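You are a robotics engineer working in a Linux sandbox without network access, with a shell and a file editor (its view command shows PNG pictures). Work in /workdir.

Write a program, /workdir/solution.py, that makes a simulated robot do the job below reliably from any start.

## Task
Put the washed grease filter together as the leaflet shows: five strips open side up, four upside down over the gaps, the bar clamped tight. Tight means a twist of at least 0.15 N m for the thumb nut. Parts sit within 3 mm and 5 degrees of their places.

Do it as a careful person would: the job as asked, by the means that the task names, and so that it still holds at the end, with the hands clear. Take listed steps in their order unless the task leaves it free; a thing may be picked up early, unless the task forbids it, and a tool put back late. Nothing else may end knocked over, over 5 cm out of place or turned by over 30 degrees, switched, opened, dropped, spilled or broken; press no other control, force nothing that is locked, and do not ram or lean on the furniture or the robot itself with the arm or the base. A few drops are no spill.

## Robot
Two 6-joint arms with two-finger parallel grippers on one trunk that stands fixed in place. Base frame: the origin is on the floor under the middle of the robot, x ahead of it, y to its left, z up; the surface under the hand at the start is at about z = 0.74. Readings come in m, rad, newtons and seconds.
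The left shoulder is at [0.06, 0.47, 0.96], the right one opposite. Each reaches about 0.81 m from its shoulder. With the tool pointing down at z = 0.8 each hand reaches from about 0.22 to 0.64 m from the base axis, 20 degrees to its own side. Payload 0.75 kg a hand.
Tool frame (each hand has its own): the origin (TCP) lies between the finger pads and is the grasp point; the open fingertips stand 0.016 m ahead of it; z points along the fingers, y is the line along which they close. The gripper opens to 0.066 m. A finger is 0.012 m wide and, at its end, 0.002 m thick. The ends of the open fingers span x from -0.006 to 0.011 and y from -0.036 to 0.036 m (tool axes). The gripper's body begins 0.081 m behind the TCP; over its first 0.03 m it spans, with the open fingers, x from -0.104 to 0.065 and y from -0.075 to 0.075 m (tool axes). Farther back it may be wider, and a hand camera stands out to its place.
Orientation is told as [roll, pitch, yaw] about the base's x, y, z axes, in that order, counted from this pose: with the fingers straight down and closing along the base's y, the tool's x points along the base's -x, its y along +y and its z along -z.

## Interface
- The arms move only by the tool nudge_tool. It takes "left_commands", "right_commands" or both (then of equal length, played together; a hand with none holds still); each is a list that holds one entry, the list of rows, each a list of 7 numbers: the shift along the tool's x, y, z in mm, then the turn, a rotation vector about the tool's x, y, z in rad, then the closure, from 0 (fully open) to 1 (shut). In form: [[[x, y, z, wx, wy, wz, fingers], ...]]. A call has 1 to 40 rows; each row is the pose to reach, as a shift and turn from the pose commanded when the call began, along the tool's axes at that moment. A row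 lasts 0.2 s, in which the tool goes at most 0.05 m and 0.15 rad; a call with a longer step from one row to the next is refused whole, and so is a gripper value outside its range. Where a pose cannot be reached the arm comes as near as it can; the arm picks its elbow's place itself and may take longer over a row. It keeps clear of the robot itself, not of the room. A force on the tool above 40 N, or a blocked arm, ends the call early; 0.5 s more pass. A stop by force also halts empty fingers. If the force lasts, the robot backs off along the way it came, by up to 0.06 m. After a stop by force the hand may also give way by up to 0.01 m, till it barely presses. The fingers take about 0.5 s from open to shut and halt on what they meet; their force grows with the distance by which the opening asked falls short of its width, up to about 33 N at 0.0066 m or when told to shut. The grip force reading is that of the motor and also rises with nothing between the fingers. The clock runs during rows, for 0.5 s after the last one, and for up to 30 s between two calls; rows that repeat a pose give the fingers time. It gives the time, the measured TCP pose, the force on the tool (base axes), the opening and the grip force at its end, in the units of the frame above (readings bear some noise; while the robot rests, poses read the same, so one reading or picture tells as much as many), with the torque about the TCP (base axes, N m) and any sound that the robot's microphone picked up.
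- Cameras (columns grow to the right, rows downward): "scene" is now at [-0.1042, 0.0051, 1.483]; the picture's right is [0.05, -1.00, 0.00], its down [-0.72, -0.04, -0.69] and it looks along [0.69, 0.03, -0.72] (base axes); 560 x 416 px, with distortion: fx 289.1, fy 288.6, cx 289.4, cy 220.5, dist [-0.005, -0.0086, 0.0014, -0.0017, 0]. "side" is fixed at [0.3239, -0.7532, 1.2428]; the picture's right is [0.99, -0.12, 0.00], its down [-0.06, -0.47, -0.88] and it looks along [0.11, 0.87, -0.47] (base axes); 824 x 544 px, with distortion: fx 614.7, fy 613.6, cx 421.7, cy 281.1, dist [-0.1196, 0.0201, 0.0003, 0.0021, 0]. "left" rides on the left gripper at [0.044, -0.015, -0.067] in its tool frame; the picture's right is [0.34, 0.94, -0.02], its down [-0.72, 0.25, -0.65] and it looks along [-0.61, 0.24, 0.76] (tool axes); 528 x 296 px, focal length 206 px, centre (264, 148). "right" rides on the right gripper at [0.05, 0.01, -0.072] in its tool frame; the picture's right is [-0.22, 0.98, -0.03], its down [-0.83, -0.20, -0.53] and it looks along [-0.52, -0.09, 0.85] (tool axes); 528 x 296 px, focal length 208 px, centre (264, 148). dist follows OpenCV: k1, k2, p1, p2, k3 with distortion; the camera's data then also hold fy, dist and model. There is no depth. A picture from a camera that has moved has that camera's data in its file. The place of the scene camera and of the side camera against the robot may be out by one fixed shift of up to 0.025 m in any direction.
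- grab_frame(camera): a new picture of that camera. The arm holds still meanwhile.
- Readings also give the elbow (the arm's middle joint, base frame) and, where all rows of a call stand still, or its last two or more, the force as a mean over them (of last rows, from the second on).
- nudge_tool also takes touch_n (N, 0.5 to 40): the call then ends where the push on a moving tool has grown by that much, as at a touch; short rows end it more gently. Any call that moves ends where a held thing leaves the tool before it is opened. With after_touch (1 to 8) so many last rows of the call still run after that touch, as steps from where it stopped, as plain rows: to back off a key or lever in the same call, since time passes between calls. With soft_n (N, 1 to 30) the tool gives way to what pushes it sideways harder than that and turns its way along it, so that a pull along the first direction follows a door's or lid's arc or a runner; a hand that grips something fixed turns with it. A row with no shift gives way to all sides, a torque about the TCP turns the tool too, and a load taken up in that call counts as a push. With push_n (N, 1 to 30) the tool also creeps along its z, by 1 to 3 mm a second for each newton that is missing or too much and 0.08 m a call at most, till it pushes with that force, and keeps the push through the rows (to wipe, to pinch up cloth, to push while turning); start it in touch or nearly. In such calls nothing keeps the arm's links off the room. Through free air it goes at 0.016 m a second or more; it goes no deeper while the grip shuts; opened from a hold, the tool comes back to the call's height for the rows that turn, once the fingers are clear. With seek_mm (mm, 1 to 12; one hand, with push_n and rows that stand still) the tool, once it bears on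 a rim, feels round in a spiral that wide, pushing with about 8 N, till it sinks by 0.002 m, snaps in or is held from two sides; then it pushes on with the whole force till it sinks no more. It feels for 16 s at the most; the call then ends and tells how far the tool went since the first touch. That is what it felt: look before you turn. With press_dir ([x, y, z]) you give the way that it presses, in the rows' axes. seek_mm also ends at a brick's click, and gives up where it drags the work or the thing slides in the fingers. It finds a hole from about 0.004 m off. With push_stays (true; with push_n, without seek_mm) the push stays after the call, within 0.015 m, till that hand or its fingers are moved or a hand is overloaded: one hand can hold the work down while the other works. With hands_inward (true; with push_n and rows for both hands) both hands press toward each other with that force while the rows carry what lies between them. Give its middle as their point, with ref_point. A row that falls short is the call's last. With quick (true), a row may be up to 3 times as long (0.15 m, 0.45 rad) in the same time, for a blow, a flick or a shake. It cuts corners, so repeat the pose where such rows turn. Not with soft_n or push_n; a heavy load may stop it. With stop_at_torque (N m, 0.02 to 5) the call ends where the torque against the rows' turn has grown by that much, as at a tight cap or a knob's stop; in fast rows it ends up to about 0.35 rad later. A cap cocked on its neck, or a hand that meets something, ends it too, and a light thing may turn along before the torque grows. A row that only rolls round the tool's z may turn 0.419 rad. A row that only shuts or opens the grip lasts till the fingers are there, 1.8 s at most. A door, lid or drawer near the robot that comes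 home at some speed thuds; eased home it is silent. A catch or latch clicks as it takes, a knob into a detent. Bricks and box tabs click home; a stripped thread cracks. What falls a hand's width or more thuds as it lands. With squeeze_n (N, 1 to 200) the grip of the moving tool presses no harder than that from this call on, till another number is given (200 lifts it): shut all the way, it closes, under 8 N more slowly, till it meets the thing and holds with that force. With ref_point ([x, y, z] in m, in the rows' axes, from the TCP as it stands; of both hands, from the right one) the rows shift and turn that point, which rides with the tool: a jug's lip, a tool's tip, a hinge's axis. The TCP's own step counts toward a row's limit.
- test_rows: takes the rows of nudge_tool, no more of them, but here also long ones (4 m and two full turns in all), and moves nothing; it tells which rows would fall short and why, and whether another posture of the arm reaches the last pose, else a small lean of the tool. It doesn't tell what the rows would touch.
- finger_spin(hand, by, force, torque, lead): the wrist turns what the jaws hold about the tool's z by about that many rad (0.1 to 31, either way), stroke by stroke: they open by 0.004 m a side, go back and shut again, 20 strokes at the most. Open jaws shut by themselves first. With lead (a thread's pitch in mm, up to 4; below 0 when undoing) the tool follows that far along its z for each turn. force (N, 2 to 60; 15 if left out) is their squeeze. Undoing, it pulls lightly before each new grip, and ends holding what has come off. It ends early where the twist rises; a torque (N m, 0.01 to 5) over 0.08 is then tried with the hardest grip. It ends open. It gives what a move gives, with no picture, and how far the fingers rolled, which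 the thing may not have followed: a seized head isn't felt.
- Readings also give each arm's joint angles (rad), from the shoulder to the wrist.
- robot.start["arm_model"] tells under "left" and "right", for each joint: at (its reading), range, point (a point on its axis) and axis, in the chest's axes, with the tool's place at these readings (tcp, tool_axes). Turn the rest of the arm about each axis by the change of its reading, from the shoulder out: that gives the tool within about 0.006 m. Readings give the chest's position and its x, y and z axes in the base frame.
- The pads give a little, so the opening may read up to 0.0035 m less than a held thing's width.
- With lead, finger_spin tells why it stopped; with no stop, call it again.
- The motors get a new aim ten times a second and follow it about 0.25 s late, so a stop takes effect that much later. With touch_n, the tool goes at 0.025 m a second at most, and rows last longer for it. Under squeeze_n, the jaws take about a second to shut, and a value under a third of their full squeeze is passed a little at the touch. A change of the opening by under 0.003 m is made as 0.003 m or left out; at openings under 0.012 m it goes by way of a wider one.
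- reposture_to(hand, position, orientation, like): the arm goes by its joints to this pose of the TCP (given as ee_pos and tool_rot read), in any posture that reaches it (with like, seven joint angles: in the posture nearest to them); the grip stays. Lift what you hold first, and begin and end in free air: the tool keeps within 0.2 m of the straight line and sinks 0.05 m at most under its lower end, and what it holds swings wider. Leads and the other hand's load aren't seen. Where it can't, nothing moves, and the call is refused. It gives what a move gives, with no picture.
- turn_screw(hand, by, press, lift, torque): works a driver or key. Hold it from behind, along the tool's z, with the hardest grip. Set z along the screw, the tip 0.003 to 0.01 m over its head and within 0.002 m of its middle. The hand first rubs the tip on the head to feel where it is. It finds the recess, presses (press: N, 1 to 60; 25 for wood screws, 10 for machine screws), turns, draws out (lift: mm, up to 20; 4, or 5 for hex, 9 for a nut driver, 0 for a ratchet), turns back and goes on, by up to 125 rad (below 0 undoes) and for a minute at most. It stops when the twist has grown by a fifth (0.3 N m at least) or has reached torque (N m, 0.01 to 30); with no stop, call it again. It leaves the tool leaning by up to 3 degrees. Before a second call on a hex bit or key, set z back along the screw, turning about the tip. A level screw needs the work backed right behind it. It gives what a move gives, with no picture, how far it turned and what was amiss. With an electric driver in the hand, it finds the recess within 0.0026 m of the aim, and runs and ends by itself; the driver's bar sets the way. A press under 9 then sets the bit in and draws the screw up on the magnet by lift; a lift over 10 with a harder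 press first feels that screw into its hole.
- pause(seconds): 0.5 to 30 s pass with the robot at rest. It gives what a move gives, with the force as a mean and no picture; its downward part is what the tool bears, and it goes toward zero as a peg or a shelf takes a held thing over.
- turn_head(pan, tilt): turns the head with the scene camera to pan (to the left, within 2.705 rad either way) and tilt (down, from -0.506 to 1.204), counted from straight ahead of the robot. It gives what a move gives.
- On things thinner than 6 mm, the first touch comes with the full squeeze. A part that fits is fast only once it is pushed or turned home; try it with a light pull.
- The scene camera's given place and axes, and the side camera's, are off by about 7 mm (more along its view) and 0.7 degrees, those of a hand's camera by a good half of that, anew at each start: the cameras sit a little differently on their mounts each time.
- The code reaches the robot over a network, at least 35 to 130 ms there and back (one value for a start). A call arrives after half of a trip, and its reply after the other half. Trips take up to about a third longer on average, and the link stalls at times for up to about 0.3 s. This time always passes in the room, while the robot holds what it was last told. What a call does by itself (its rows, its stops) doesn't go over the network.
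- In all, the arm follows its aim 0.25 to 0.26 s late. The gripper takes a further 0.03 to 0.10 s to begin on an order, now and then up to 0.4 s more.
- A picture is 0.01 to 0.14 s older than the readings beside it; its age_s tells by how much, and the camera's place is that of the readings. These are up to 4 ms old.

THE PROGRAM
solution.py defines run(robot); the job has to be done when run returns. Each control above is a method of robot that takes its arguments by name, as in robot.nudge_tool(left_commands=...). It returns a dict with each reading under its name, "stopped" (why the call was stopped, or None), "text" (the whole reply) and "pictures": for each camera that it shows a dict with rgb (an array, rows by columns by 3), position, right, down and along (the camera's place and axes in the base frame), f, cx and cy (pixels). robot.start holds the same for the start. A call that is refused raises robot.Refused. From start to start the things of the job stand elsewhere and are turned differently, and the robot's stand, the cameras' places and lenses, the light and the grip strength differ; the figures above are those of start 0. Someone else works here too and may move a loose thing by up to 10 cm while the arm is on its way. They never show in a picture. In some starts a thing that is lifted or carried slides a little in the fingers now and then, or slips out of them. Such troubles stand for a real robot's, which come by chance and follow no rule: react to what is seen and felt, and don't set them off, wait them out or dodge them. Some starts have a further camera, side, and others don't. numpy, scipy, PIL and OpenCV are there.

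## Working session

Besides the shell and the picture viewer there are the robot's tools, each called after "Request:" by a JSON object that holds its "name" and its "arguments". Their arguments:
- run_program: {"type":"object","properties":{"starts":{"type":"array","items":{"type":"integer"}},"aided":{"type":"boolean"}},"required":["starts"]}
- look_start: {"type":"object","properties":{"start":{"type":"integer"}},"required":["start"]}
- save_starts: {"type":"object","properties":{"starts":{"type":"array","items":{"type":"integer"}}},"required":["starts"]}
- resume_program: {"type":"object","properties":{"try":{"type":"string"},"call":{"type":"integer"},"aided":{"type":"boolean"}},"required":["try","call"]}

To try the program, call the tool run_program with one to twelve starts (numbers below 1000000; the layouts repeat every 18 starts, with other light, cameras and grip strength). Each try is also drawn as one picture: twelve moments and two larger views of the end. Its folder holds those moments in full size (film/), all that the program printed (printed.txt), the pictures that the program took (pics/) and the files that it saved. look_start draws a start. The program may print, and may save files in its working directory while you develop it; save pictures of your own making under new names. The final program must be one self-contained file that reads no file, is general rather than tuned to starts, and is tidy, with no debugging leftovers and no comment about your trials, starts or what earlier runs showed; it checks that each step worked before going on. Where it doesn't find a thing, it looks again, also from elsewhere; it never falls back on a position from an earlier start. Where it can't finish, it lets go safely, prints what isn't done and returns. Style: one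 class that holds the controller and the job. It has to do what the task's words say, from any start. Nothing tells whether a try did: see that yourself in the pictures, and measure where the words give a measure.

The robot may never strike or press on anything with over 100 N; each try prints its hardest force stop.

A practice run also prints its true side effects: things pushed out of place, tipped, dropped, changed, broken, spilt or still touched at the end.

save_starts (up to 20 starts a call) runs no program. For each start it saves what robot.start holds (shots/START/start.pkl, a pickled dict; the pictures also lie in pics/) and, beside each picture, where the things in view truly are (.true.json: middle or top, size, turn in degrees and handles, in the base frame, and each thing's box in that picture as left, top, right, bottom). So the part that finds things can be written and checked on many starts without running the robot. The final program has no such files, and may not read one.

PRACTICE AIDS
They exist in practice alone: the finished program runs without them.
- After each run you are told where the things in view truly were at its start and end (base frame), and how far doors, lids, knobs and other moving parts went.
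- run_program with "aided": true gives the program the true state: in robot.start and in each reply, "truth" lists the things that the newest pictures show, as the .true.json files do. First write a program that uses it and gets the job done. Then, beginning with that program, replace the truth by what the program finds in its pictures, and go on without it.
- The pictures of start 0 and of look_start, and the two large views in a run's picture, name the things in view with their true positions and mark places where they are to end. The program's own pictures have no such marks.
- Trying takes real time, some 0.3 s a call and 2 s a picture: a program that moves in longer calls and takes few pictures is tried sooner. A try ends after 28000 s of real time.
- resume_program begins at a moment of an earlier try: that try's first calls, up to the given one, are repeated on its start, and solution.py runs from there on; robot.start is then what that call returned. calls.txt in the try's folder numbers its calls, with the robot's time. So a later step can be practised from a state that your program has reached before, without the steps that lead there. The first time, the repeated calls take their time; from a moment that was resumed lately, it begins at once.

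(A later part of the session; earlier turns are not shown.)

```bash
cd /workdir; python3 -c "
import pickle,json
for i in range(18):
    s=pickle.load(open(f'shots/{i}/start.pkl','rb'))
    t=json.load(open(f'shots/{i}/pics/000_scene.true.json'))
    print('---',i,list(s['pictures']), s['left_ee_pos'], s['right_ee_pos'], s['head pan, tilt'], s['pictures']['scene']['position'])
    for x in t['things']: print('  ',x['name'],x['centre'],x['size'],x['yaw'],x['tilt'],x['foot_top_z'], {k:v for k,v in x.items() if k not in ('name','centre','size','yaw','tilt','foot_top_z','box')} or '')
"
```

```text
--- 0 ['scene', 'right', 'left', 'side'] [0.3294, 0.1273, 1.016] [0.2997, -0.187, 1.074] [0.051, 0.81] [-0.1042  0.0051  1.483 ]
   filter frame [0.458, 0.046, 0.774] [0.263, 0.164, 0.044] -82.0 0 [0.752, 0.795] 
   baffle strip [0.463, 0.223, 0.76] [0.029, 0.153, 0.015] -84.0 0 [0.752, 0.767] 
   baffle strip [0.455, 0.276, 0.76] [0.029, 0.153, 0.015] 96.0 0 [0.752, 0.767] 
   baffle strip [0.466, 0.328, 0.76] [0.029, 0.153, 0.015] 89.0 0 [0.752, 0.767] 
   baffle strip [0.549, 0.415, 0.76] [0.029, 0.153, 0.015] -161.0 0 [0.752, 0.767] 
   baffle strip [0.473, 0.478, 0.757] [0.029, 0.153, 0.015] -27.0 7 [0.74, 0.774] 
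   baffle strip [0.452, -0.143, 0.76] [0.029, 0.153, 0.015] 91.0 180 [0.752, 0.767] 
   baffle strip [0.451, -0.199, 0.76] [0.029, 0.153, 0.015] 93.0 180 [0.752, 0.767] 
   baffle strip [0.453, -0.247, 0.76] [0.029, 0.153, 0.015] 91.0 180 [0.752, 0.767] 
   baffle strip [0.463, -0.304, 0.76] [0.029, 0.153, 0.015] 100.0 180 [0.752, 0.767] 
   clamp bar [0.34, 0.198, 0.764] [0.262, 0.021, 0.025] 80.0 0 [0.752, 0.777] 
   thumb nut [0.305, 0.308, 0.76] [0.024, 0.023, 0.015] 159.0 0 [0.752, 0.767] 
   thumb nut [0.289, -0.217, 0.76] [0.024, 0.023, 0.015] 142.0 0 [0.752, 0.767] 
   filter parts board [0.43, 0.05, 0.746] [0.814, 0.315, 0.012] -91.0 0 [0.74, 0.752] 
   leaflet [0.741, 0.104, 0.873] [0.42, 0.193, 0.265] -82.0 0 [0.74, 1.006] 
--- 1 ['scene', 'right', 'left', 'side'] [0.2875, 0.0262, 1.0324] [0.4118, -0.3219, 1.0018] [0.077, 1.005] [-0.1202  0.0068  1.4644]
   filter frame [0.503, -0.008, 0.765] [0.28, 0.175, 0.046] -103.0 0 [0.742, 0.788] 
   baffle strip [0.528, 0.161, 0.75] [0.03, 0.163, 0.016] 77.0 0 [0.742, 0.758] 
   baffle strip [0.539, 0.21, 0.75] [0.03, 0.163, 0.016] 77.0 0 [0.742, 0.758] 
   baffle strip [0.528, 0.266, 0.75] [0.03, 0.163, 0.016] 75.0 0 [0.742, 0.758] 
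   baffle strip [0.57, 0.305, 0.75] [0.03, 0.163, 0.016] 74.0 0 [0.742, 0.758] 
   baffle strip [0.475, 0.374, 0.75] [0.03, 0.163, 0.016] 87.0 0 [0.742, 0.758] 
   baffle strip [0.45, -0.174, 0.75] [0.03, 0.163, 0.016] 77.0 180 [0.742, 0.758] 
   baffle strip [0.437, -0.229, 0.75] [0.03, 0.163, 0.016] -110.0 180 [0.742, 0.758] 
   baffle strip [0.424, -0.285, 0.75] [0.03, 0.163, 0.016] 77.0 180 [0.742, 0.758] 
   baffle strip [0.385, -0.338, 0.75] [0.03, 0.163, 0.016] 90.0 180 [0.742, 0.758] 
   clamp bar [0.352, 0.026, 0.755] [0.278, 0.022, 0.026] -107.0 0 [0.742, 0.768] 
   thumb nut [0.382, 0.299, 0.75] [0.025, 0.024, 0.016] -150.0 0 [0.742, 0.758] 
   thumb nut [0.405, -0.403, 0.741] [0.025, 0.024, 0.016] 11.0 27 [0.727, 0.756] 
   filter parts board [0.462, 0.002, 0.736] [0.792, 0.297, 0.012] -103.0 0 [0.73, 0.742] 
--- 2 ['scene', 'right', 'left', 'side'] [0.2742, 0.0932, 1.0594] [0.3364, -0.107, 1.0283] [0.265, 1.021] [-0.1243  0.0226  1.4631]
   filter frame [0.475, 0.09, 0.769] [0.29, 0.181, 0.048] -86.0 0 [0.745, 0.793] 
   baffle strip [0.439, 0.268, 0.754] [0.032, 0.168, 0.017] -90.0 0 [0.745, 0.762] 
   baffle strip [0.298, 0.388, 0.754] [0.032, 0.168, 0.017] 159.0 0 [0.745, 0.762] 
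   baffle strip [0.432, 0.354, 0.754] [0.032, 0.168, 0.017] -80.0 0 [0.745, 0.762] 
   baffle strip [0.44, 0.413, 0.754] [0.032, 0.168, 0.017] 93.0 0 [0.745, 0.762] 
   baffle strip [0.468, 0.488, 0.754] [0.032, 0.168, 0.017] -72.0 0 [0.745, 0.762] 
   baffle strip [0.479, -0.077, 0.754] [0.032, 0.168, 0.017] -83.0 180 [0.745, 0.762] 
   baffle strip [0.488, -0.142, 0.754] [0.032, 0.168, 0.017] -86.0 180 [0.745, 0.762] 
   baffle strip [0.487, -0.202, 0.754] [0.032, 0.168, 0.017] -80.0 180 [0.745, 0.762] 
   baffle strip [0.495, -0.261, 0.754] [0.032, 0.168, 0.017] -84.0 180 [0.745, 0.762] 
   clamp bar [0.349, 0.023, 0.759] [0.288, 0.023, 0.027] -82.0 0 [0.745, 0.773] 
   thumb nut [0.569, 0.279, 0.754] [0.026, 0.025, 0.017] -172.0 0 [0.745, 0.762] 
   thumb nut [0.379, -0.191, 0.754] [0.026, 0.025, 0.017] 55.0 0 [0.745, 0.762] 
   filter parts board [0.43, 0.087, 0.74] [0.798, 0.318, 0.011] -87.0 0 [0.734, 0.745] 
--- 3 ['scene', 'right', 'left', 'side'] [0.3423, 0.0852, 0.9855] [0.3991, -0.2417, 1.0019] [0.115, 0.764] [-0.1015  0.0122  1.4878]
   filter frame [0.527, 0.021, 0.772] [0.259, 0.162, 0.043] -98.0 0 [0.75, 0.793] 
   baffle strip [0.546, 0.199, 0.758] [0.028, 0.15, 0.015] 86.0 0 [0.75, 0.765] 
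   baffle strip [0.558, 0.246, 0.758] [0.028, 0.15, 0.015] 83.0 0 [0.75, 0.765] 
   baffle strip [0.417, 0.282, 0.758] [0.028, 0.15, 0.015] -9.0 0 [0.75, 0.765] 
   baffle strip [0.584, 0.341, 0.758] [0.028, 0.15, 0.015] 135.0 0 [0.75, 0.765] 
   baffle strip [0.519, 0.453, 0.754] [0.028, 0.15, 0.015] 29.0 7 [0.738, 0.77] 
   baffle strip [0.506, -0.133, 0.758] [0.028, 0.15, 0.015] -100.0 180 [0.75, 0.765] 
   baffle strip [0.49, -0.192, 0.758] [0.028, 0.15, 0.015] -105.0 180 [0.75, 0.765] 
   baffle strip [0.517, -0.252, 0.758] [0.028, 0.15, 0.015] -97.0 180 [0.75, 0.765] 
   baffle strip [0.468, -0.301, 0.758] [0.028, 0.15, 0.015] -111.0 180 [0.75, 0.765] 
   clamp bar [0.399, 0.029, 0.763] [0.258, 0.021, 0.024] 84.0 0 [0.75, 0.775] 
   thumb nut [0.365, 0.129, 0.758] [0.024, 0.022, 0.015] 39.0 0 [0.75, 0.765] 
   thumb nut [0.442, -0.37, 0.749] [0.024, 0.022, 0.015] 139.0 26 [0.735, 0.762] 
   filter parts board [0.504, 0.031, 0.744] [0.788, 0.302, 0.012] -97.0 0 [0.738, 0.75] 
   leaflet [0.772, -0.062, 0.871] [0.42, 0.193, 0.265] -93.0 0 [0.738, 1.004] 
--- 4 ['scene', 'right', 'left', 'side'] [0.2997, 0.1894, 1.0909] [0.2695, -0.1047, 1.0685] [0.398, 0.862] [-0.1156  0.0385  1.4778]
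   filter frame [0.451, 0.121, 0.781] [0.282, 0.176, 0.047] -85.0 0 [0.758, 0.804] 
   baffle strip [0.42, 0.296, 0.766] [0.031, 0.164, 0.016] 99.0 0 [0.758, 0.774] 
   baffle strip [0.399, 0.371, 0.766] [0.031, 0.164, 0.016] 102.0 0 [0.758, 0.774] 
   baffle strip [0.385, 0.425, 0.766] [0.031, 0.164, 0.016] 93.0 0 [0.758, 0.774] 
   baffle strip [0.232, 0.486, 0.766] [0.031, 0.164, 0.016] -169.0 0 [0.758, 0.774] 
   baffle strip [0.366, 0.501, 0.766] [0.031, 0.164, 0.016] 106.0 0 [0.758, 0.774] 
   baffle strip [0.472, -0.056, 0.766] [0.031, 0.164, 0.016] 97.0 180 [0.758, 0.774] 
   baffle strip [0.461, -0.123, 0.766] [0.031, 0.164, 0.016] 95.0 180 [0.758, 0.774] 
   baffle strip [0.481, -0.173, 0.766] [0.031, 0.164, 0.016] 98.0 180 [0.758, 0.774] 
   baffle strip [0.494, -0.241, 0.766] [0.031, 0.164, 0.016] 109.0 180 [0.758, 0.774] 
   clamp bar [0.313, 0.126, 0.771] [0.28, 0.023, 0.027] 88.0 0 [0.758, 0.784] 
   thumb nut [0.422, 0.56, 0.754] [0.026, 0.024, 0.016] 107.0 0 [0.746, 0.762] 
   thumb nut [0.307, -0.176, 0.766] [0.026, 0.024, 0.016] -25.0 0 [0.758, 0.774] 
   filter parts board [0.408, 0.122, 0.752] [0.833, 0.304, 0.012] -82.0 0 [0.746, 0.758] 
--- 5 ['scene', 'right', 'left', 'side'] [0.3511, 0.0289, 0.9824] [0.379, -0.341, 1.009] [0.077, 0.806] [-0.104   0.0079  1.4835]
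   filter frame [0.498, -0.045, 0.764] [0.27, 0.169, 0.045] -95.0 0 [0.742, 0.787] 
   baffle strip [0.505, 0.132, 0.75] [0.029, 0.157, 0.016] 87.0 0 [0.742, 0.758] 
   baffle strip [0.52, 0.185, 0.75] [0.029, 0.157, 0.016] 82.0 0 [0.742, 0.758] 
   baffle strip [0.525, 0.237, 0.75] [0.029, 0.157, 0.016] 81.0 0 [0.742, 0.758] 
   baffle strip [0.501, 0.304, 0.75] [0.029, 0.157, 0.016] -91.0 0 [0.742, 0.758] 
   baffle strip [0.493, 0.357, 0.75] [0.029, 0.157, 0.016] -88.0 0 [0.742, 0.758] 
   baffle strip [0.468, -0.206, 0.75] [0.029, 0.157, 0.016] -101.0 180 [0.742, 0.758] 
   baffle strip [0.501, -0.283, 0.75] [0.029, 0.157, 0.016] -94.0 180 [0.742, 0.758] 
   baffle strip [0.494, -0.346, 0.75] [0.029, 0.157, 0.016] -102.0 180 [0.742, 0.758] 
   baffle strip [0.458, -0.396, 0.75] [0.029, 0.157, 0.016] -110.0 180 [0.742, 0.758] 
   clamp bar [0.352, -0.033, 0.755] [0.268, 0.022, 0.025] 100.0 0 [0.742, 0.767] 
   thumb nut [0.391, 0.304, 0.75] [0.024, 0.023, 0.016] 60.0 0 [0.742, 0.758] 
   thumb nut [0.326, -0.395, 0.75] [0.024, 0.023, 0.016] 109.0 0 [0.742, 0.758] 
   filter parts board [0.466, -0.044, 0.736] [0.83, 0.316, 0.011] -93.0 0 [0.731, 0.742] 
--- 6 ['scene', 'right', 'left', 'side'] [0.3249, 0.1402, 1.0481] [0.3121, -0.166, 1.0757] [0.075, 1.028] [-0.1222  0.0065  1.4624]
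   filter frame [0.517, 0.057, 0.764] [0.27, 0.169, 0.045] -100.0 0 [0.742, 0.787] 
   baffle strip [0.533, 0.243, 0.75] [0.029, 0.157, 0.016] 79.0 0 [0.742, 0.758] 
   baffle strip [0.407, 0.41, 0.75] [0.029, 0.157, 0.016] -25.0 0 [0.742, 0.758] 
   baffle strip [0.531, 0.337, 0.75] [0.029, 0.157, 0.016] 84.0 0 [0.742, 0.758] 
   baffle strip [0.538, 0.385, 0.75] [0.029, 0.157, 0.016] 82.0 0 [0.742, 0.758] 
   baffle strip [0.638, 0.489, 0.746] [0.029, 0.157, 0.016] -20.0 5 [0.731, 0.761] 
   baffle strip [0.466, -0.124, 0.75] [0.029, 0.157, 0.016] -96.0 180 [0.742, 0.758] 
   baffle strip [0.436, -0.171, 0.75] [0.029, 0.157, 0.016] -94.0 180 [0.742, 0.758] 
   baffle strip [0.447, -0.236, 0.75] [0.029, 0.157, 0.016] -104.0 180 [0.742, 0.758] 
   baffle strip [0.407, -0.281, 0.75] [0.029, 0.157, 0.016] -103.0 180 [0.742, 0.758] 
   clamp bar [0.335, 0.066, 0.755] [0.269, 0.022, 0.026] -96.0 0 [0.742, 0.768] 
   thumb nut [0.57, 0.29, 0.75] [0.025, 0.023, 0.016] -103.0 0 [0.742, 0.758] 
   thumb nut [0.281, -0.24, 0.75] [0.025, 0.023, 0.016] 40.0 0 [0.742, 0.758] 
   filter parts board [0.462, 0.066, 0.736] [0.809, 0.302, 0.011] -101.0 0 [0.731, 0.742] 
--- 7 ['scene', 'right', 'left', 'side'] [0.3777, 0.1779, 0.9911] [0.3417, -0.0834, 1.0227] [0.408, 1.052] [-0.1311  0.0328  1.4604]
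   filter frame [0.443, 0.138, 0.776] [0.27, 0.169, 0.045] -79.0 0 [0.754, 0.799] 
   baffle strip [0.39, 0.294, 0.762] [0.029, 0.157, 0.016] -78.0 0 [0.754, 0.77] 
   baffle strip [0.389, 0.357, 0.762] [0.029, 0.157, 0.016] 109.0 0 [0.754, 0.77] 
   baffle strip [0.401, 0.408, 0.762] [0.029, 0.157, 0.016] 107.0 0 [0.754, 0.77] 
   baffle strip [0.283, 0.528, 0.75] [0.029, 0.157, 0.016] -80.0 0 [0.743, 0.758] 
   baffle strip [0.341, 0.486, 0.762] [0.029, 0.157, 0.016] 114.0 0 [0.754, 0.77] 
   baffle strip [0.442, -0.054, 0.762] [0.029, 0.157, 0.016] -86.0 180 [0.754, 0.77] 
   baffle strip [0.454, -0.1, 0.762] [0.029, 0.157, 0.016] 95.0 180 [0.754, 0.77] 
   baffle strip [0.457, -0.157, 0.762] [0.029, 0.157, 0.016] 97.0 180 [0.754, 0.77] 
   baffle strip [0.486, -0.211, 0.762] [0.029, 0.157, 0.016] -79.0 180 [0.754, 0.77] 
   clamp bar [0.299, 0.099, 0.767] [0.269, 0.022, 0.026] 93.0 0 [0.754, 0.78] 
   thumb nut [0.26, 0.279, 0.762] [0.025, 0.023, 0.016] -124.0 0 [0.754, 0.77] 
   thumb nut [0.306, -0.117, 0.762] [0.025, 0.023, 0.016] -113.0 0 [0.754, 0.77] 
   filter parts board [0.391, 0.118, 0.748] [0.81, 0.318, 0.011] -80.0 0 [0.743, 0.754] 
   leaflet [0.693, 0.264, 0.875] [0.42, 0.193, 0.265] -70.0 0 [0.743, 1.008] 
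--- 8 ['scene', 'right', 'left', 'side'] [0.3459, 0.0696, 0.9706] [0.3777, -0.2797, 0.9979] [0.154, 1.072] [-0.1271  0.0125  1.4589]
   filter frame [0.463, 0.013, 0.778] [0.258, 0.161, 0.043] -84.0 0 [0.757, 0.799] 
   baffle strip [0.444, 0.187, 0.764] [0.028, 0.15, 0.015] 89.0 0 [0.757, 0.772] 
   baffle strip [0.445, 0.241, 0.764] [0.028, 0.15, 0.015] 96.0 0 [0.757, 0.772] 
   baffle strip [0.446, 0.298, 0.764] [0.028, 0.15, 0.015] 105.0 0 [0.757, 0.772] 
   baffle strip [0.415, 0.355, 0.764] [0.028, 0.15, 0.015] 96.0 0 [0.757, 0.772] 
   baffle strip [0.392, 0.449, 0.76] [0.028, 0.15, 0.015] 58.0 7 [0.746, 0.774] 
   baffle strip [0.481, -0.16, 0.764] [0.028, 0.15, 0.015] 101.0 180 [0.757, 0.772] 
   baffle strip [0.48, -0.212, 0.764] [0.028, 0.15, 0.015] 101.0 180 [0.757, 0.772] 
   baffle strip [0.518, -0.257, 0.764] [0.028, 0.15, 0.015] 94.0 180 [0.757, 0.772] 
   baffle strip [0.517, -0.316, 0.764] [0.028, 0.15, 0.015] 97.0 180 [0.757, 0.772] 
   clamp bar [0.319, -0.009, 0.769] [0.257, 0.021, 0.024] -86.0 0 [0.757, 0.781] 
   thumb nut [0.283, 0.27, 0.764] [0.023, 0.022, 0.015] -48.0 0 [0.757, 0.772] 
   thumb nut [0.49, -0.409, 0.753] [0.023, 0.022, 0.015] -174.0 0 [0.746, 0.761] 
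   filter parts board [0.442, 0.016, 0.751] [0.803, 0.299, 0.011] -84.0 0 [0.746, 0.757] 
   leaflet [0.757, -0.018, 0.878] [0.42, 0.193, 0.265] -88.0 0 [0.746, 1.011] 
--- 9 ['scene', 'right', 'left', 'side'] [0.2673, 0.1125, 1.0617] [0.3654, -0.2019, 1.0293] [0.136, 0.976] [-0.118   0.0123  1.467 ]
   filter frame [0.498, 0.064, 0.78] [0.268, 0.167, 0.044] -112.0 0 [0.758, 0.802] 
   baffle strip [0.515, 0.239, 0.765] [0.029, 0.156, 0.016] 79.0 0 [0.758, 0.773] 
   baffle strip [0.543, 0.285, 0.765] [0.029, 0.156, 0.016] 76.0 0 [0.758, 0.773] 
   baffle strip [0.555, 0.334, 0.765] [0.029, 0.156, 0.016] 80.0 0 [0.758, 0.773] 
   baffle strip [0.572, 0.379, 0.765] [0.029, 0.156, 0.016] 78.0 0 [0.758, 0.773] 
   baffle strip [0.539, 0.439, 0.765] [0.029, 0.156, 0.016] -107.0 0 [0.758, 0.773] 
   baffle strip [0.424, -0.095, 0.765] [0.029, 0.156, 0.016] -105.0 180 [0.758, 0.773] 
   baffle strip [0.425, -0.152, 0.765] [0.029, 0.156, 0.016] -112.0 180 [0.758, 0.773] 
   baffle strip [0.423, -0.22, 0.765] [0.029, 0.156, 0.016] -103.0 180 [0.758, 0.773] 
   baffle strip [0.418, -0.276, 0.765] [0.029, 0.156, 0.016] -102.0 180 [0.758, 0.773] 
   clamp bar [0.363, 0.112, 0.77] [0.266, 0.021, 0.025] 71.0 0 [0.758, 0.783] 
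   thumb nut [0.454, 0.383, 0.765] [0.024, 0.023, 0.016] -177.0 0 [0.758, 0.773] 
   thumb nut [0.305, -0.095, 0.765] [0.024, 0.023, 0.016] -100.0 0 [0.758, 0.773] 
   filter parts board [0.464, 0.077, 0.752] [0.792, 0.296, 0.012] -104.0 0 [0.746, 0.758] 
--- 10 ['scene', 'right', 'left', 'side'] [0.3028, 0.1836, 1.0677] [0.3413, -0.0872, 0.9764] [0.435, 0.815] [-0.1139  0.0433  1.4826]
   filter frame [0.429, 0.203, 0.785] [0.285, 0.178, 0.047] -80.0 0 [0.761, 0.808] 
   baffle strip [0.376, 0.368, 0.77] [0.031, 0.166, 0.017] 100.0 0 [0.761, 0.778] 
   baffle strip [0.377, 0.418, 0.77] [0.031, 0.166, 0.017] 100.0 0 [0.761, 0.778] 
   baffle strip [0.374, 0.473, 0.77] [0.031, 0.166, 0.017] 104.0 0 [0.761, 0.778] 
   baffle strip [0.456, 0.566, 0.77] [0.031, 0.166, 0.017] -69.0 0 [0.761, 0.778] 
   baffle strip [0.266, 0.59, 0.767] [0.031, 0.166, 0.017] 123.0 11 [0.75, 0.784] 
   baffle strip [0.456, 0.034, 0.77] [0.031, 0.166, 0.017] -87.0 180 [0.761, 0.778] 
   baffle strip [0.46, -0.034, 0.77] [0.031, 0.166, 0.017] -81.0 180 [0.761, 0.778] 
   baffle strip [0.478, -0.082, 0.77] [0.031, 0.166, 0.017] -83.0 180 [0.761, 0.778] 
   baffle strip [0.475, -0.149, 0.77] [0.031, 0.166, 0.017] -70.0 180 [0.761, 0.778] 
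   clamp bar [0.304, 0.152, 0.775] [0.284, 0.023, 0.027] 100.0 0 [0.761, 0.788] 
   thumb nut [0.225, 0.427, 0.77] [0.026, 0.025, 0.017] 44.0 0 [0.761, 0.778] 
   thumb nut [0.517, -0.199, 0.758] [0.026, 0.025, 0.017] -3.0 0 [0.75, 0.766] 
   filter parts board [0.388, 0.196, 0.755] [0.792, 0.298, 0.012] -80.0 0 [0.75, 0.761] 
--- 11 ['scene', 'right', 'left', 'side'] [0.3719, 0.1914, 1.0095] [0.2718, -0.0981, 1.0535] [0.133, 1.052] [-0.125   0.011   1.4604]
   filter frame [0.475, 0.074, 0.769] [0.288, 0.18, 0.048] -98.0 0 [0.745, 0.793] 
   baffle strip [0.508, 0.254, 0.754] [0.031, 0.168, 0.017] 85.0 0 [0.745, 0.762] 
   baffle strip [0.494, 0.322, 0.754] [0.031, 0.168, 0.017] 82.0 0 [0.745, 0.762] 
   baffle strip [0.524, 0.384, 0.754] [0.031, 0.168, 0.017] 86.0 0 [0.745, 0.762] 
   baffle strip [0.51, 0.436, 0.754] [0.031, 0.168, 0.017] 84.0 0 [0.745, 0.762] 
   baffle strip [0.571, 0.486, 0.754] [0.031, 0.168, 0.017] -100.0 0 [0.745, 0.762] 
   baffle strip [0.426, -0.089, 0.754] [0.031, 0.168, 0.017] -105.0 180 [0.745, 0.762] 
   baffle strip [0.427, -0.15, 0.754] [0.031, 0.168, 0.017] -99.0 180 [0.745, 0.762] 
   baffle strip [0.433, -0.203, 0.754] [0.031, 0.168, 0.017] -99.0 180 [0.745, 0.762] 
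   baffle strip [0.405, -0.288, 0.754] [0.031, 0.168, 0.017] -109.0 180 [0.745, 0.762] 
   clamp bar [0.351, 0.106, 0.759] [0.287, 0.023, 0.027] 78.0 0 [0.745, 0.772] 
   thumb nut [0.39, 0.439, 0.754] [0.026, 0.025, 0.017] -92.0 0 [0.745, 0.762] 
   thumb nut [0.303, 0.166, 0.754] [0.026, 0.025, 0.017] -15.0 0 [0.745, 0.762] 
   filter parts board [0.439, 0.096, 0.739] [0.839, 0.3, 0.012] -99.0 0 [0.733, 0.745] 
   leaflet [0.762, 0.137, 0.866] [0.42, 0.193, 0.265] -109.0 0 [0.733, 0.999] 
--- 12 ['scene', 'right', 'left', 'side'] [0.3462, 0.0673, 1.009] [0.3534, -0.2216, 1.0205] [0.059, 1.038] [-0.1231  0.005   1.4617]
   filter frame [0.477, 0.007, 0.777] [0.29, 0.181, 0.048] -92.0 0 [0.754, 0.801] 
   baffle strip [0.449, 0.187, 0.762] [0.032, 0.168, 0.017] 93.0 0 [0.754, 0.77] 
   baffle strip [0.447, 0.239, 0.762] [0.032, 0.168, 0.017] -86.0 0 [0.754, 0.77] 
   baffle strip [0.444, 0.291, 0.762] [0.032, 0.168, 0.017] 93.0 0 [0.754, 0.77] 
   baffle strip [0.432, 0.347, 0.762] [0.032, 0.168, 0.017] 88.0 0 [0.754, 0.77] 
   baffle strip [0.379, 0.41, 0.762] [0.032, 0.168, 0.017] 99.0 0 [0.754, 0.77] 
   baffle strip [0.475, -0.173, 0.762] [0.032, 0.168, 0.017] -86.0 180 [0.754, 0.77] 
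   baffle strip [0.469, -0.222, 0.762] [0.032, 0.168, 0.017] -87.0 180 [0.754, 0.77] 
   baffle strip [0.448, -0.276, 0.762] [0.032, 0.168, 0.017] -92.0 180 [0.754, 0.77] 
   baffle strip [0.458, -0.324, 0.762] [0.032, 0.168, 0.017] -92.0 180 [0.754, 0.77] 
   clamp bar [0.331, 0.008, 0.767] [0.288, 0.023, 0.027] 93.0 0 [0.754, 0.781] 
   thumb nut [0.284, 0.237, 0.762] [0.026, 0.025, 0.017] -58.0 0 [0.754, 0.77] 
   thumb nut [0.34, -0.274, 0.762] [0.026, 0.025, 0.017] 147.0 0 [0.754, 0.77] 
   filter parts board [0.429, 0.013, 0.748] [0.81, 0.301, 0.012] -87.0 0 [0.742, 0.754] 
   leaflet [0.716, 0.192, 0.874] [0.42, 0.193, 0.265] -92.0 0 [0.742, 1.007] 
--- 13 ['scene', 'right', 'left', 'side'] [0.3376, 0.1019, 0.9723] [0.3496, -0.228, 1.0751] [0.161, 0.956] [-0.1167  0.0146  1.4688]
   filter frame [0.515, -0.015, 0.78] [0.28, 0.175, 0.046] -104.0 0 [0.757, 0.803] 
   baffle strip [0.541, 0.157, 0.765] [0.031, 0.163, 0.016] 76.0 0 [0.757, 0.773] 
   baffle strip [0.547, 0.221, 0.765] [0.031, 0.163, 0.016] 88.0 0 [0.757, 0.773] 
   baffle strip [0.661, 0.269, 0.765] [0.031, 0.163, 0.016] -123.0 0 [0.757, 0.773] 
   baffle strip [0.45, 0.329, 0.765] [0.031, 0.163, 0.016] 163.0 0 [0.757, 0.773] 
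   baffle strip [0.515, 0.352, 0.765] [0.031, 0.163, 0.016] 156.0 0 [0.757, 0.773] 
   baffle strip [0.459, -0.185, 0.765] [0.031, 0.163, 0.016] 76.0 180 [0.757, 0.773] 
   baffle strip [0.437, -0.246, 0.765] [0.031, 0.163, 0.016] -97.0 180 [0.757, 0.773] 
   baffle strip [0.438, -0.304, 0.765] [0.031, 0.163, 0.016] 76.0 180 [0.757, 0.773] 
   baffle strip [0.43, -0.363, 0.765] [0.031, 0.163, 0.016] 79.0 180 [0.757, 0.773] 
   clamp bar [0.384, 0.002, 0.77] [0.279, 0.022, 0.026] 84.0 0 [0.757, 0.783] 
   thumb nut [0.434, 0.198, 0.765] [0.025, 0.024, 0.016] -178.0 0 [0.757, 0.773] 
   thumb nut [0.34, -0.172, 0.765] [0.025, 0.024, 0.016] -76.0 0 [0.757, 0.773] 
   filter parts board [0.472, -0.005, 0.751] [0.808, 0.316, 0.011] -104.0 0 [0.746, 0.757] 
--- 14 ['scene', 'right', 'left', 'side'] [0.342, 0.0874, 0.9836] [0.3767, -0.1783, 1.0036] [0.087, 0.866] [-0.1085  0.0085  1.4774]
   filter frame [0.453, 0.068, 0.77] [0.289, 0.181, 0.048] -91.0 0 [0.746, 0.794] 
   baffle strip [0.44, 0.241, 0.754] [0.032, 0.168, 0.017] 89.0 0 [0.746, 0.763] 
   baffle strip [0.44, 0.293, 0.754] [0.032, 0.168, 0.017] 89.0 0 [0.746, 0.763] 
   baffle strip [0.441, 0.344, 0.754] [0.032, 0.168, 0.017] 89.0 0 [0.746, 0.763] 
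   baffle strip [0.441, 0.401, 0.754] [0.032, 0.168, 0.017] 98.0 0 [0.746, 0.763] 
   baffle strip [0.475, 0.458, 0.754] [0.032, 0.168, 0.017] -104.0 0 [0.746, 0.763] 
   baffle strip [0.444, -0.105, 0.754] [0.032, 0.168, 0.017] -97.0 180 [0.746, 0.763] 
   baffle strip [0.43, -0.171, 0.754] [0.032, 0.168, 0.017] -94.0 180 [0.746, 0.763] 
   baffle strip [0.441, -0.228, 0.754] [0.032, 0.168, 0.017] -88.0 180 [0.746, 0.763] 
   baffle strip [0.429, -0.288, 0.754] [0.032, 0.168, 0.017] -90.0 180 [0.746, 0.763] 
   clamp bar [0.283, 0.11, 0.76] [0.288, 0.023, 0.027] 86.0 0 [0.746, 0.773] 
   thumb nut [0.293, 0.317, 0.754] [0.026, 0.025, 0.017] 3.0 0 [0.746, 0.763] 
   thumb nut [0.422, -0.357, 0.743] [0.026, 0.025, 0.017] 46.0 0 [0.734, 0.751] 
   filter parts board [0.408, 0.069, 0.74] [0.804, 0.316, 0.012] -91.0 0 [0.734, 0.746] 
   leaflet [0.71, 0.093, 0.867] [0.42, 0.193, 0.265] -90.0 0 [0.734, 1.0] 
--- 15 ['scene', 'right', 'left', 'side'] [0.2643, 0.1194, 1.0686] [0.3879, -0.1518, 0.9769] [0.25, 0.789] [-0.1057  0.0258  1.4852]
   filter frame [0.462, 0.101, 0.785] [0.297, 0.185, 0.049] -92.0 0 [0.76, 0.809] 
   baffle strip [0.467, 0.277, 0.769] [0.032, 0.173, 0.017] 88.0 0 [0.76, 0.777] 
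   baffle strip [0.453, 0.329, 0.769] [0.032, 0.173, 0.017] 88.0 0 [0.76, 0.777] 
   baffle strip [0.454, 0.399, 0.769] [0.032, 0.173, 0.017] 100.0 0 [0.76, 0.777] 
   baffle strip [0.303, 0.428, 0.769] [0.032, 0.173, 0.017] 8.0 0 [0.76, 0.777] 
   baffle strip [0.522, 0.55, 0.765] [0.032, 0.173, 0.017] -163.0 5 [0.749, 0.781] 
   baffle strip [0.442, -0.078, 0.769] [0.032, 0.173, 0.017] 88.0 180 [0.76, 0.777] 
   baffle strip [0.454, -0.137, 0.769] [0.032, 0.173, 0.017] 87.0 180 [0.76, 0.777] 
   baffle strip [0.447, -0.186, 0.769] [0.032, 0.173, 0.017] 84.0 180 [0.76, 0.777] 
   baffle strip [0.434, -0.274, 0.769] [0.032, 0.173, 0.017] 91.0 180 [0.76, 0.777] 
   clamp bar [0.289, 0.032, 0.774] [0.295, 0.024, 0.028] 86.0 0 [0.76, 0.788] 
   thumb nut [0.451, 0.459, 0.769] [0.027, 0.026, 0.017] -142.0 0 [0.76, 0.777] 
   thumb nut [0.303, -0.197, 0.769] [0.027, 0.026, 0.017] -51.0 0 [0.76, 0.777] 
   filter parts board [0.417, 0.103, 0.754] [0.817, 0.317, 0.012] -92.0 0 [0.749, 0.76] 
   leaflet [0.729, 0.048, 0.881] [0.42, 0.193, 0.265] -91.0 0 [0.749, 1.014] 
--- 16 ['scene', 'right', 'left', 'side'] [0.3382, 0.1031, 0.9996] [0.3762, -0.2581, 1.0175] [0.072, 1.075] [-0.1267  0.0057  1.4586]
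   filter frame [0.495, 0.033, 0.777] [0.27, 0.169, 0.045] -82.0 0 [0.755, 0.8] 
   baffle strip [0.458, 0.2, 0.763] [0.029, 0.157, 0.016] 104.0 0 [0.755, 0.771] 
   baffle strip [0.451, 0.251, 0.763] [0.029, 0.157, 0.016] 98.0 0 [0.755, 0.771] 
   baffle strip [0.418, 0.317, 0.763] [0.029, 0.157, 0.016] 106.0 0 [0.755, 0.771] 
   baffle strip [0.303, 0.346, 0.763] [0.029, 0.157, 0.016] -78.0 0 [0.755, 0.771] 
   baffle strip [0.472, 0.458, 0.757] [0.029, 0.157, 0.016] 106.0 23 [0.744, 0.77] 
   baffle strip [0.516, -0.132, 0.763] [0.029, 0.157, 0.016] -94.0 180 [0.755, 0.771] 
   baffle strip [0.512, -0.193, 0.763] [0.029, 0.157, 0.016] -85.0 180 [0.755, 0.771] 
   baffle strip [0.522, -0.247, 0.763] [0.029, 0.157, 0.016] -81.0 180 [0.755, 0.771] 
   baffle strip [0.528, -0.321, 0.763] [0.029, 0.157, 0.016] -77.0 180 [0.755, 0.771] 
   clamp bar [0.349, 0.024, 0.768] [0.269, 0.022, 0.026] 99.0 0 [0.755, 0.78] 
   thumb nut [0.36, 0.444, 0.752] [0.025, 0.023, 0.016] 68.0 0 [0.744, 0.759] 
   thumb nut [0.358, -0.303, 0.763] [0.025, 0.023, 0.016] -89.0 0 [0.755, 0.771] 
   filter parts board [0.453, 0.027, 0.749] [0.797, 0.306, 0.011] -82.0 0 [0.744, 0.755] 
   leaflet [0.746, 0.05, 0.876] [0.42, 0.193, 0.265] -78.0 0 [0.744, 1.009] 
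--- 17 ['scene', 'right', 'left', 'side'] [0.3204, 0.1491, 1.0391] [0.3335, -0.1125, 0.9813] [-0.014, 1.0] [-1.1940e-01 -1.2000e-03  1.4649e+00]
   filter frame [0.516, 0.057, 0.765] [0.263, 0.164, 0.043] -105.0 0 [0.743, 0.787] 
   baffle strip [0.529, 0.238, 0.751] [0.029, 0.153, 0.015] 81.0 0 [0.743, 0.759] 
   baffle strip [0.54, 0.295, 0.751] [0.029, 0.153, 0.015] 86.0 0 [0.743, 0.759] 
   baffle strip [0.537, 0.347, 0.751] [0.029, 0.153, 0.015] 81.0 0 [0.743, 0.759] 
   baffle strip [0.52, 0.419, 0.751] [0.029, 0.153, 0.015] 92.0 0 [0.743, 0.759] 
   baffle strip [0.607, 0.476, 0.751] [0.029, 0.153, 0.015] 17.0 0 [0.743, 0.759] 
   baffle strip [0.513, -0.101, 0.751] [0.029, 0.153, 0.015] -101.0 180 [0.743, 0.759] 
   baffle strip [0.519, -0.159, 0.751] [0.029, 0.153, 0.015] -98.0 180 [0.743, 0.759] 
   baffle strip [0.482, -0.249, 0.751] [0.029, 0.153, 0.015] -89.0 180 [0.743, 0.759] 
   baffle strip [0.498, -0.31, 0.751] [0.029, 0.153, 0.015] -100.0 180 [0.743, 0.759] 
   clamp bar [0.4, 0.069, 0.756] [0.262, 0.021, 0.025] 77.0 0 [0.743, 0.768] 
   thumb nut [0.387, 0.442, 0.751] [0.024, 0.023, 0.015] 5.0 0 [0.743, 0.759] 
   thumb nut [0.341, 0.03, 0.751] [0.024, 0.023, 0.015] -15.0 0 [0.743, 0.759] 
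   filter parts board [0.486, 0.069, 0.738] [0.829, 0.309, 0.011] -93.0 0 [0.732, 0.743] 
```

```bash
cd /workdir; mkdir -p v; python3 -c "
import pickle,cv2,numpy as np
s=pickle.load(open('shots/0/start.pkl','rb'))
im=s['pictures']['side']['rgb'][...,::-1]
cv2.imwrite('v/a.png',cv2.resize(im[90:380,490:780],None,fx=4,fy=4,interpolation=cv2.INTER_CUBIC))
cv2.imwrite('v/b.png',cv2.resize(im[190:520,300:620],None,fx=4,fy=4,interpolation=cv2.INTER_CUBIC))
"
```

```text
(no output)
```

View /workdir/v/a.png

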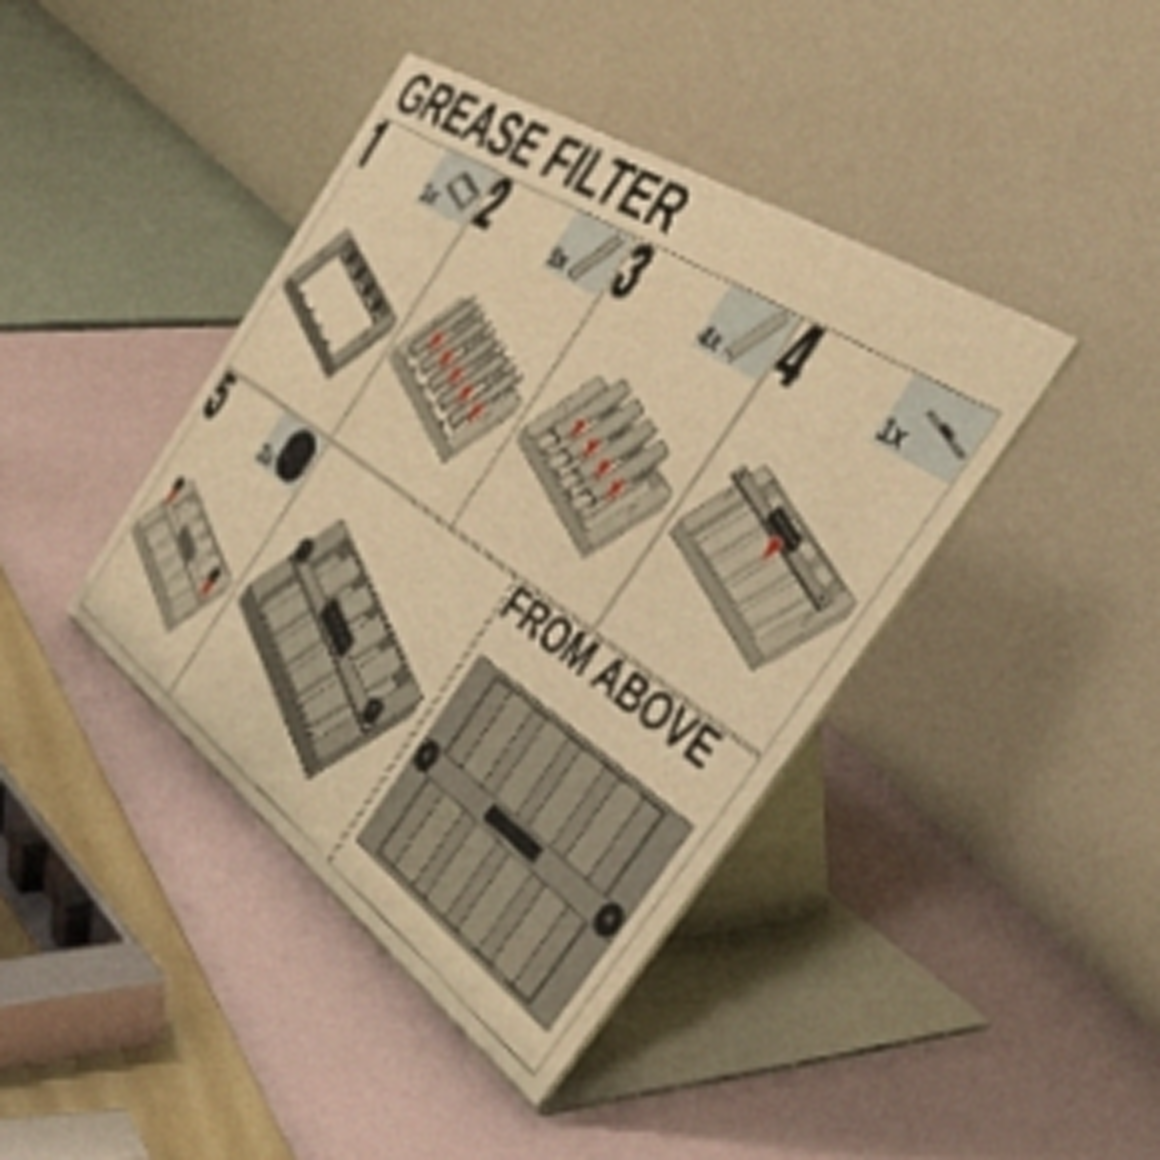

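View /workdir/v/b.png

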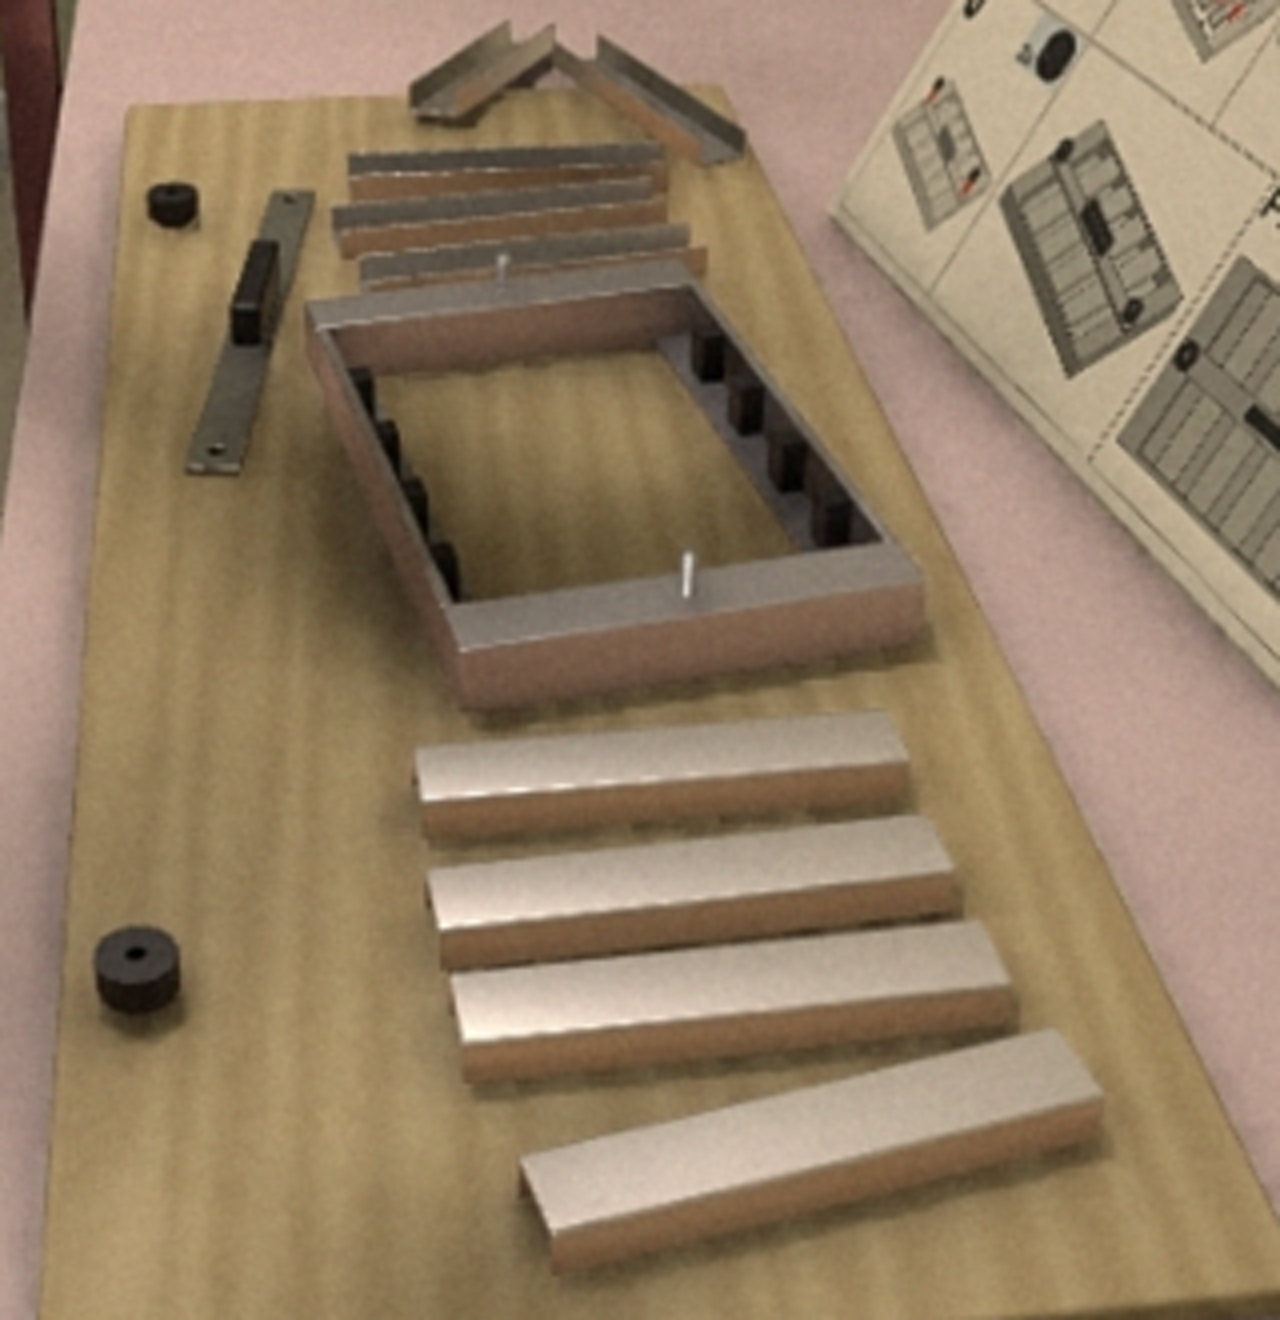

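```bash
cd /workdir; python3 -c "
import pickle,cv2,numpy as np
ims=[pickle.load(open(f'shots/{i}/start.pkl','rb'))['pictures']['scene']['rgb'][...,::-1] for i in range(18)]
print([i.shape for i in ims])
ims=[cv2.resize(i,(560,416)) for i in ims]
cv2.imwrite('v/a.png',np.vstack([np.hstack(ims[i*3:i*3+3]) for i in range(3)]))
cv2.imwrite('v/b.png',np.vstack([np.hstack(ims[9+i*3:9+i*3+3]) for i in range(3)]))
for i in range(18):
    s=pickle.load(open(f'shots/{i}/start.pkl','rb'))
    print(i,[(c,p['rgb'].shape[:2],p['f']) for c,p in s['pictures'].items()], s['pictures']['side']['position'])
"
```

```text
[(416, 560, 3), (416, 560, 3), (416, 560, 3), (416, 560, 3), (416, 560, 3), (416, 560, 3), (416, 560, 3), (416, 560, 3), (416, 560, 3), (416, 560, 3), (416, 560, 3), (416, 560, 3), (416, 560, 3), (416, 560, 3), (416, 560, 3), (416, 560, 3), (416, 560, 3), (416, 560, 3)]
0 [('scene', (416, 560), 289.1), ('right', (296, 528), 207.8), ('left', (296, 528), 205.6), ('side', (544, 824), 614.7)] [ 0.3239 -0.7532  1.2428]
1 [('scene', (416, 560), 303.1), ('right', (296, 528), 218.3), ('left', (296, 528), 205.6), ('side', (544, 824), 565.8)] [0.1871 0.7706 1.2581]
2 [('scene', (416, 560), 274.7), ('right', (296, 528), 224.0), ('left', (296, 528), 210.1), ('side', (544, 824), 684.1)] [ 0.3417 -0.7385  1.1538]
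3 [('scene', (416, 560), 222.1), ('right', (296, 528), 194.0), ('left', (296, 528), 192.1), ('side', (544, 824), 624.4)] [ 0.0193 -0.7174  1.1462]
4 [('scene', (416, 560), 235.2), ('right', (296, 528), 207.0), ('left', (296, 528), 219.0), ('side', (544, 824), 574.0)] [0.1432 0.9706 1.2253]
5 [('scene', (416, 560), 280.9), ('right', (296, 528), 232.5), ('left', (296, 528), 195.7), ('side', (544, 824), 613.3)] [0.3078 0.8124 1.049 ]
6 [('scene', (416, 560), 246.1), ('right', (296, 528), 223.4), ('left', (296, 528), 203.9), ('side', (544, 824), 603.3)] [0.2014 0.9254 1.2706]
7 [('scene', (416, 560), 278.8), ('right', (296, 528), 216.5), ('left', (296, 528), 234.4), ('side', (544, 824), 678.9)] [ 0.2675 -0.722   1.0656]
8 [('scene', (416, 560), 269.0), ('right', (296, 528), 240.6), ('left', (296, 528), 204.2), ('side', (544, 824), 668.9)] [ 0.2591 -0.8396  1.1155]
9 [('scene', (416, 560), 277.5), ('right', (296, 528), 201.8), ('left', (296, 528), 211.5), ('side', (544, 824), 634.6)] [-0.1416 -0.4675  1.1929]
10 [('scene', (416, 560), 292.2), ('right', (296, 528), 231.2), ('left', (296, 528), 225.2), ('side', (544, 824), 637.7)] [ 0.1425 -0.6288  1.1784]
11 [('scene', (416, 560), 316.4), ('right', (296, 528), 195.3), ('left', (296, 528), 218.0), ('side', (544, 824), 674.1)] [-0.2258 -0.4353  1.1315]
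12 [('scene', (416, 560), 223.1), ('right', (296, 528), 225.9), ('left', (296, 528), 218.5), ('side', (544, 824), 557.3)] [0.2427 0.8426 1.2046]
13 [('scene', (416, 560), 257.1), ('right', (296, 528), 198.6), ('left', (296, 528), 203.8), ('side', (544, 824), 695.7)] [-0.1841 -0.4264  1.2782]
14 [('scene', (416, 560), 277.4), ('right', (296, 528), 195.1), ('left', (296, 528), 226.7), ('side', (544, 824), 597.3)] [ 0.0827 -0.7308  1.1823]
15 [('scene', (416, 560), 245.8), ('right', (296, 528), 216.3), ('left', (296, 528), 212.2), ('side', (544, 824), 651.0)] [0.0492 0.9886 1.1911]
16 [('scene', (416, 560), 265.8), ('right', (296, 528), 223.5), ('left', (296, 528), 192.1), ('side', (544, 824), 680.9)] [-0.1818  1.0315  1.3797]
17 [('scene', (416, 560), 230.2), ('right', (296, 528), 225.7), ('left', (296, 528), 195.0), ('side', (544, 824), 674.1)] [0.0324 0.889  1.0932]
```

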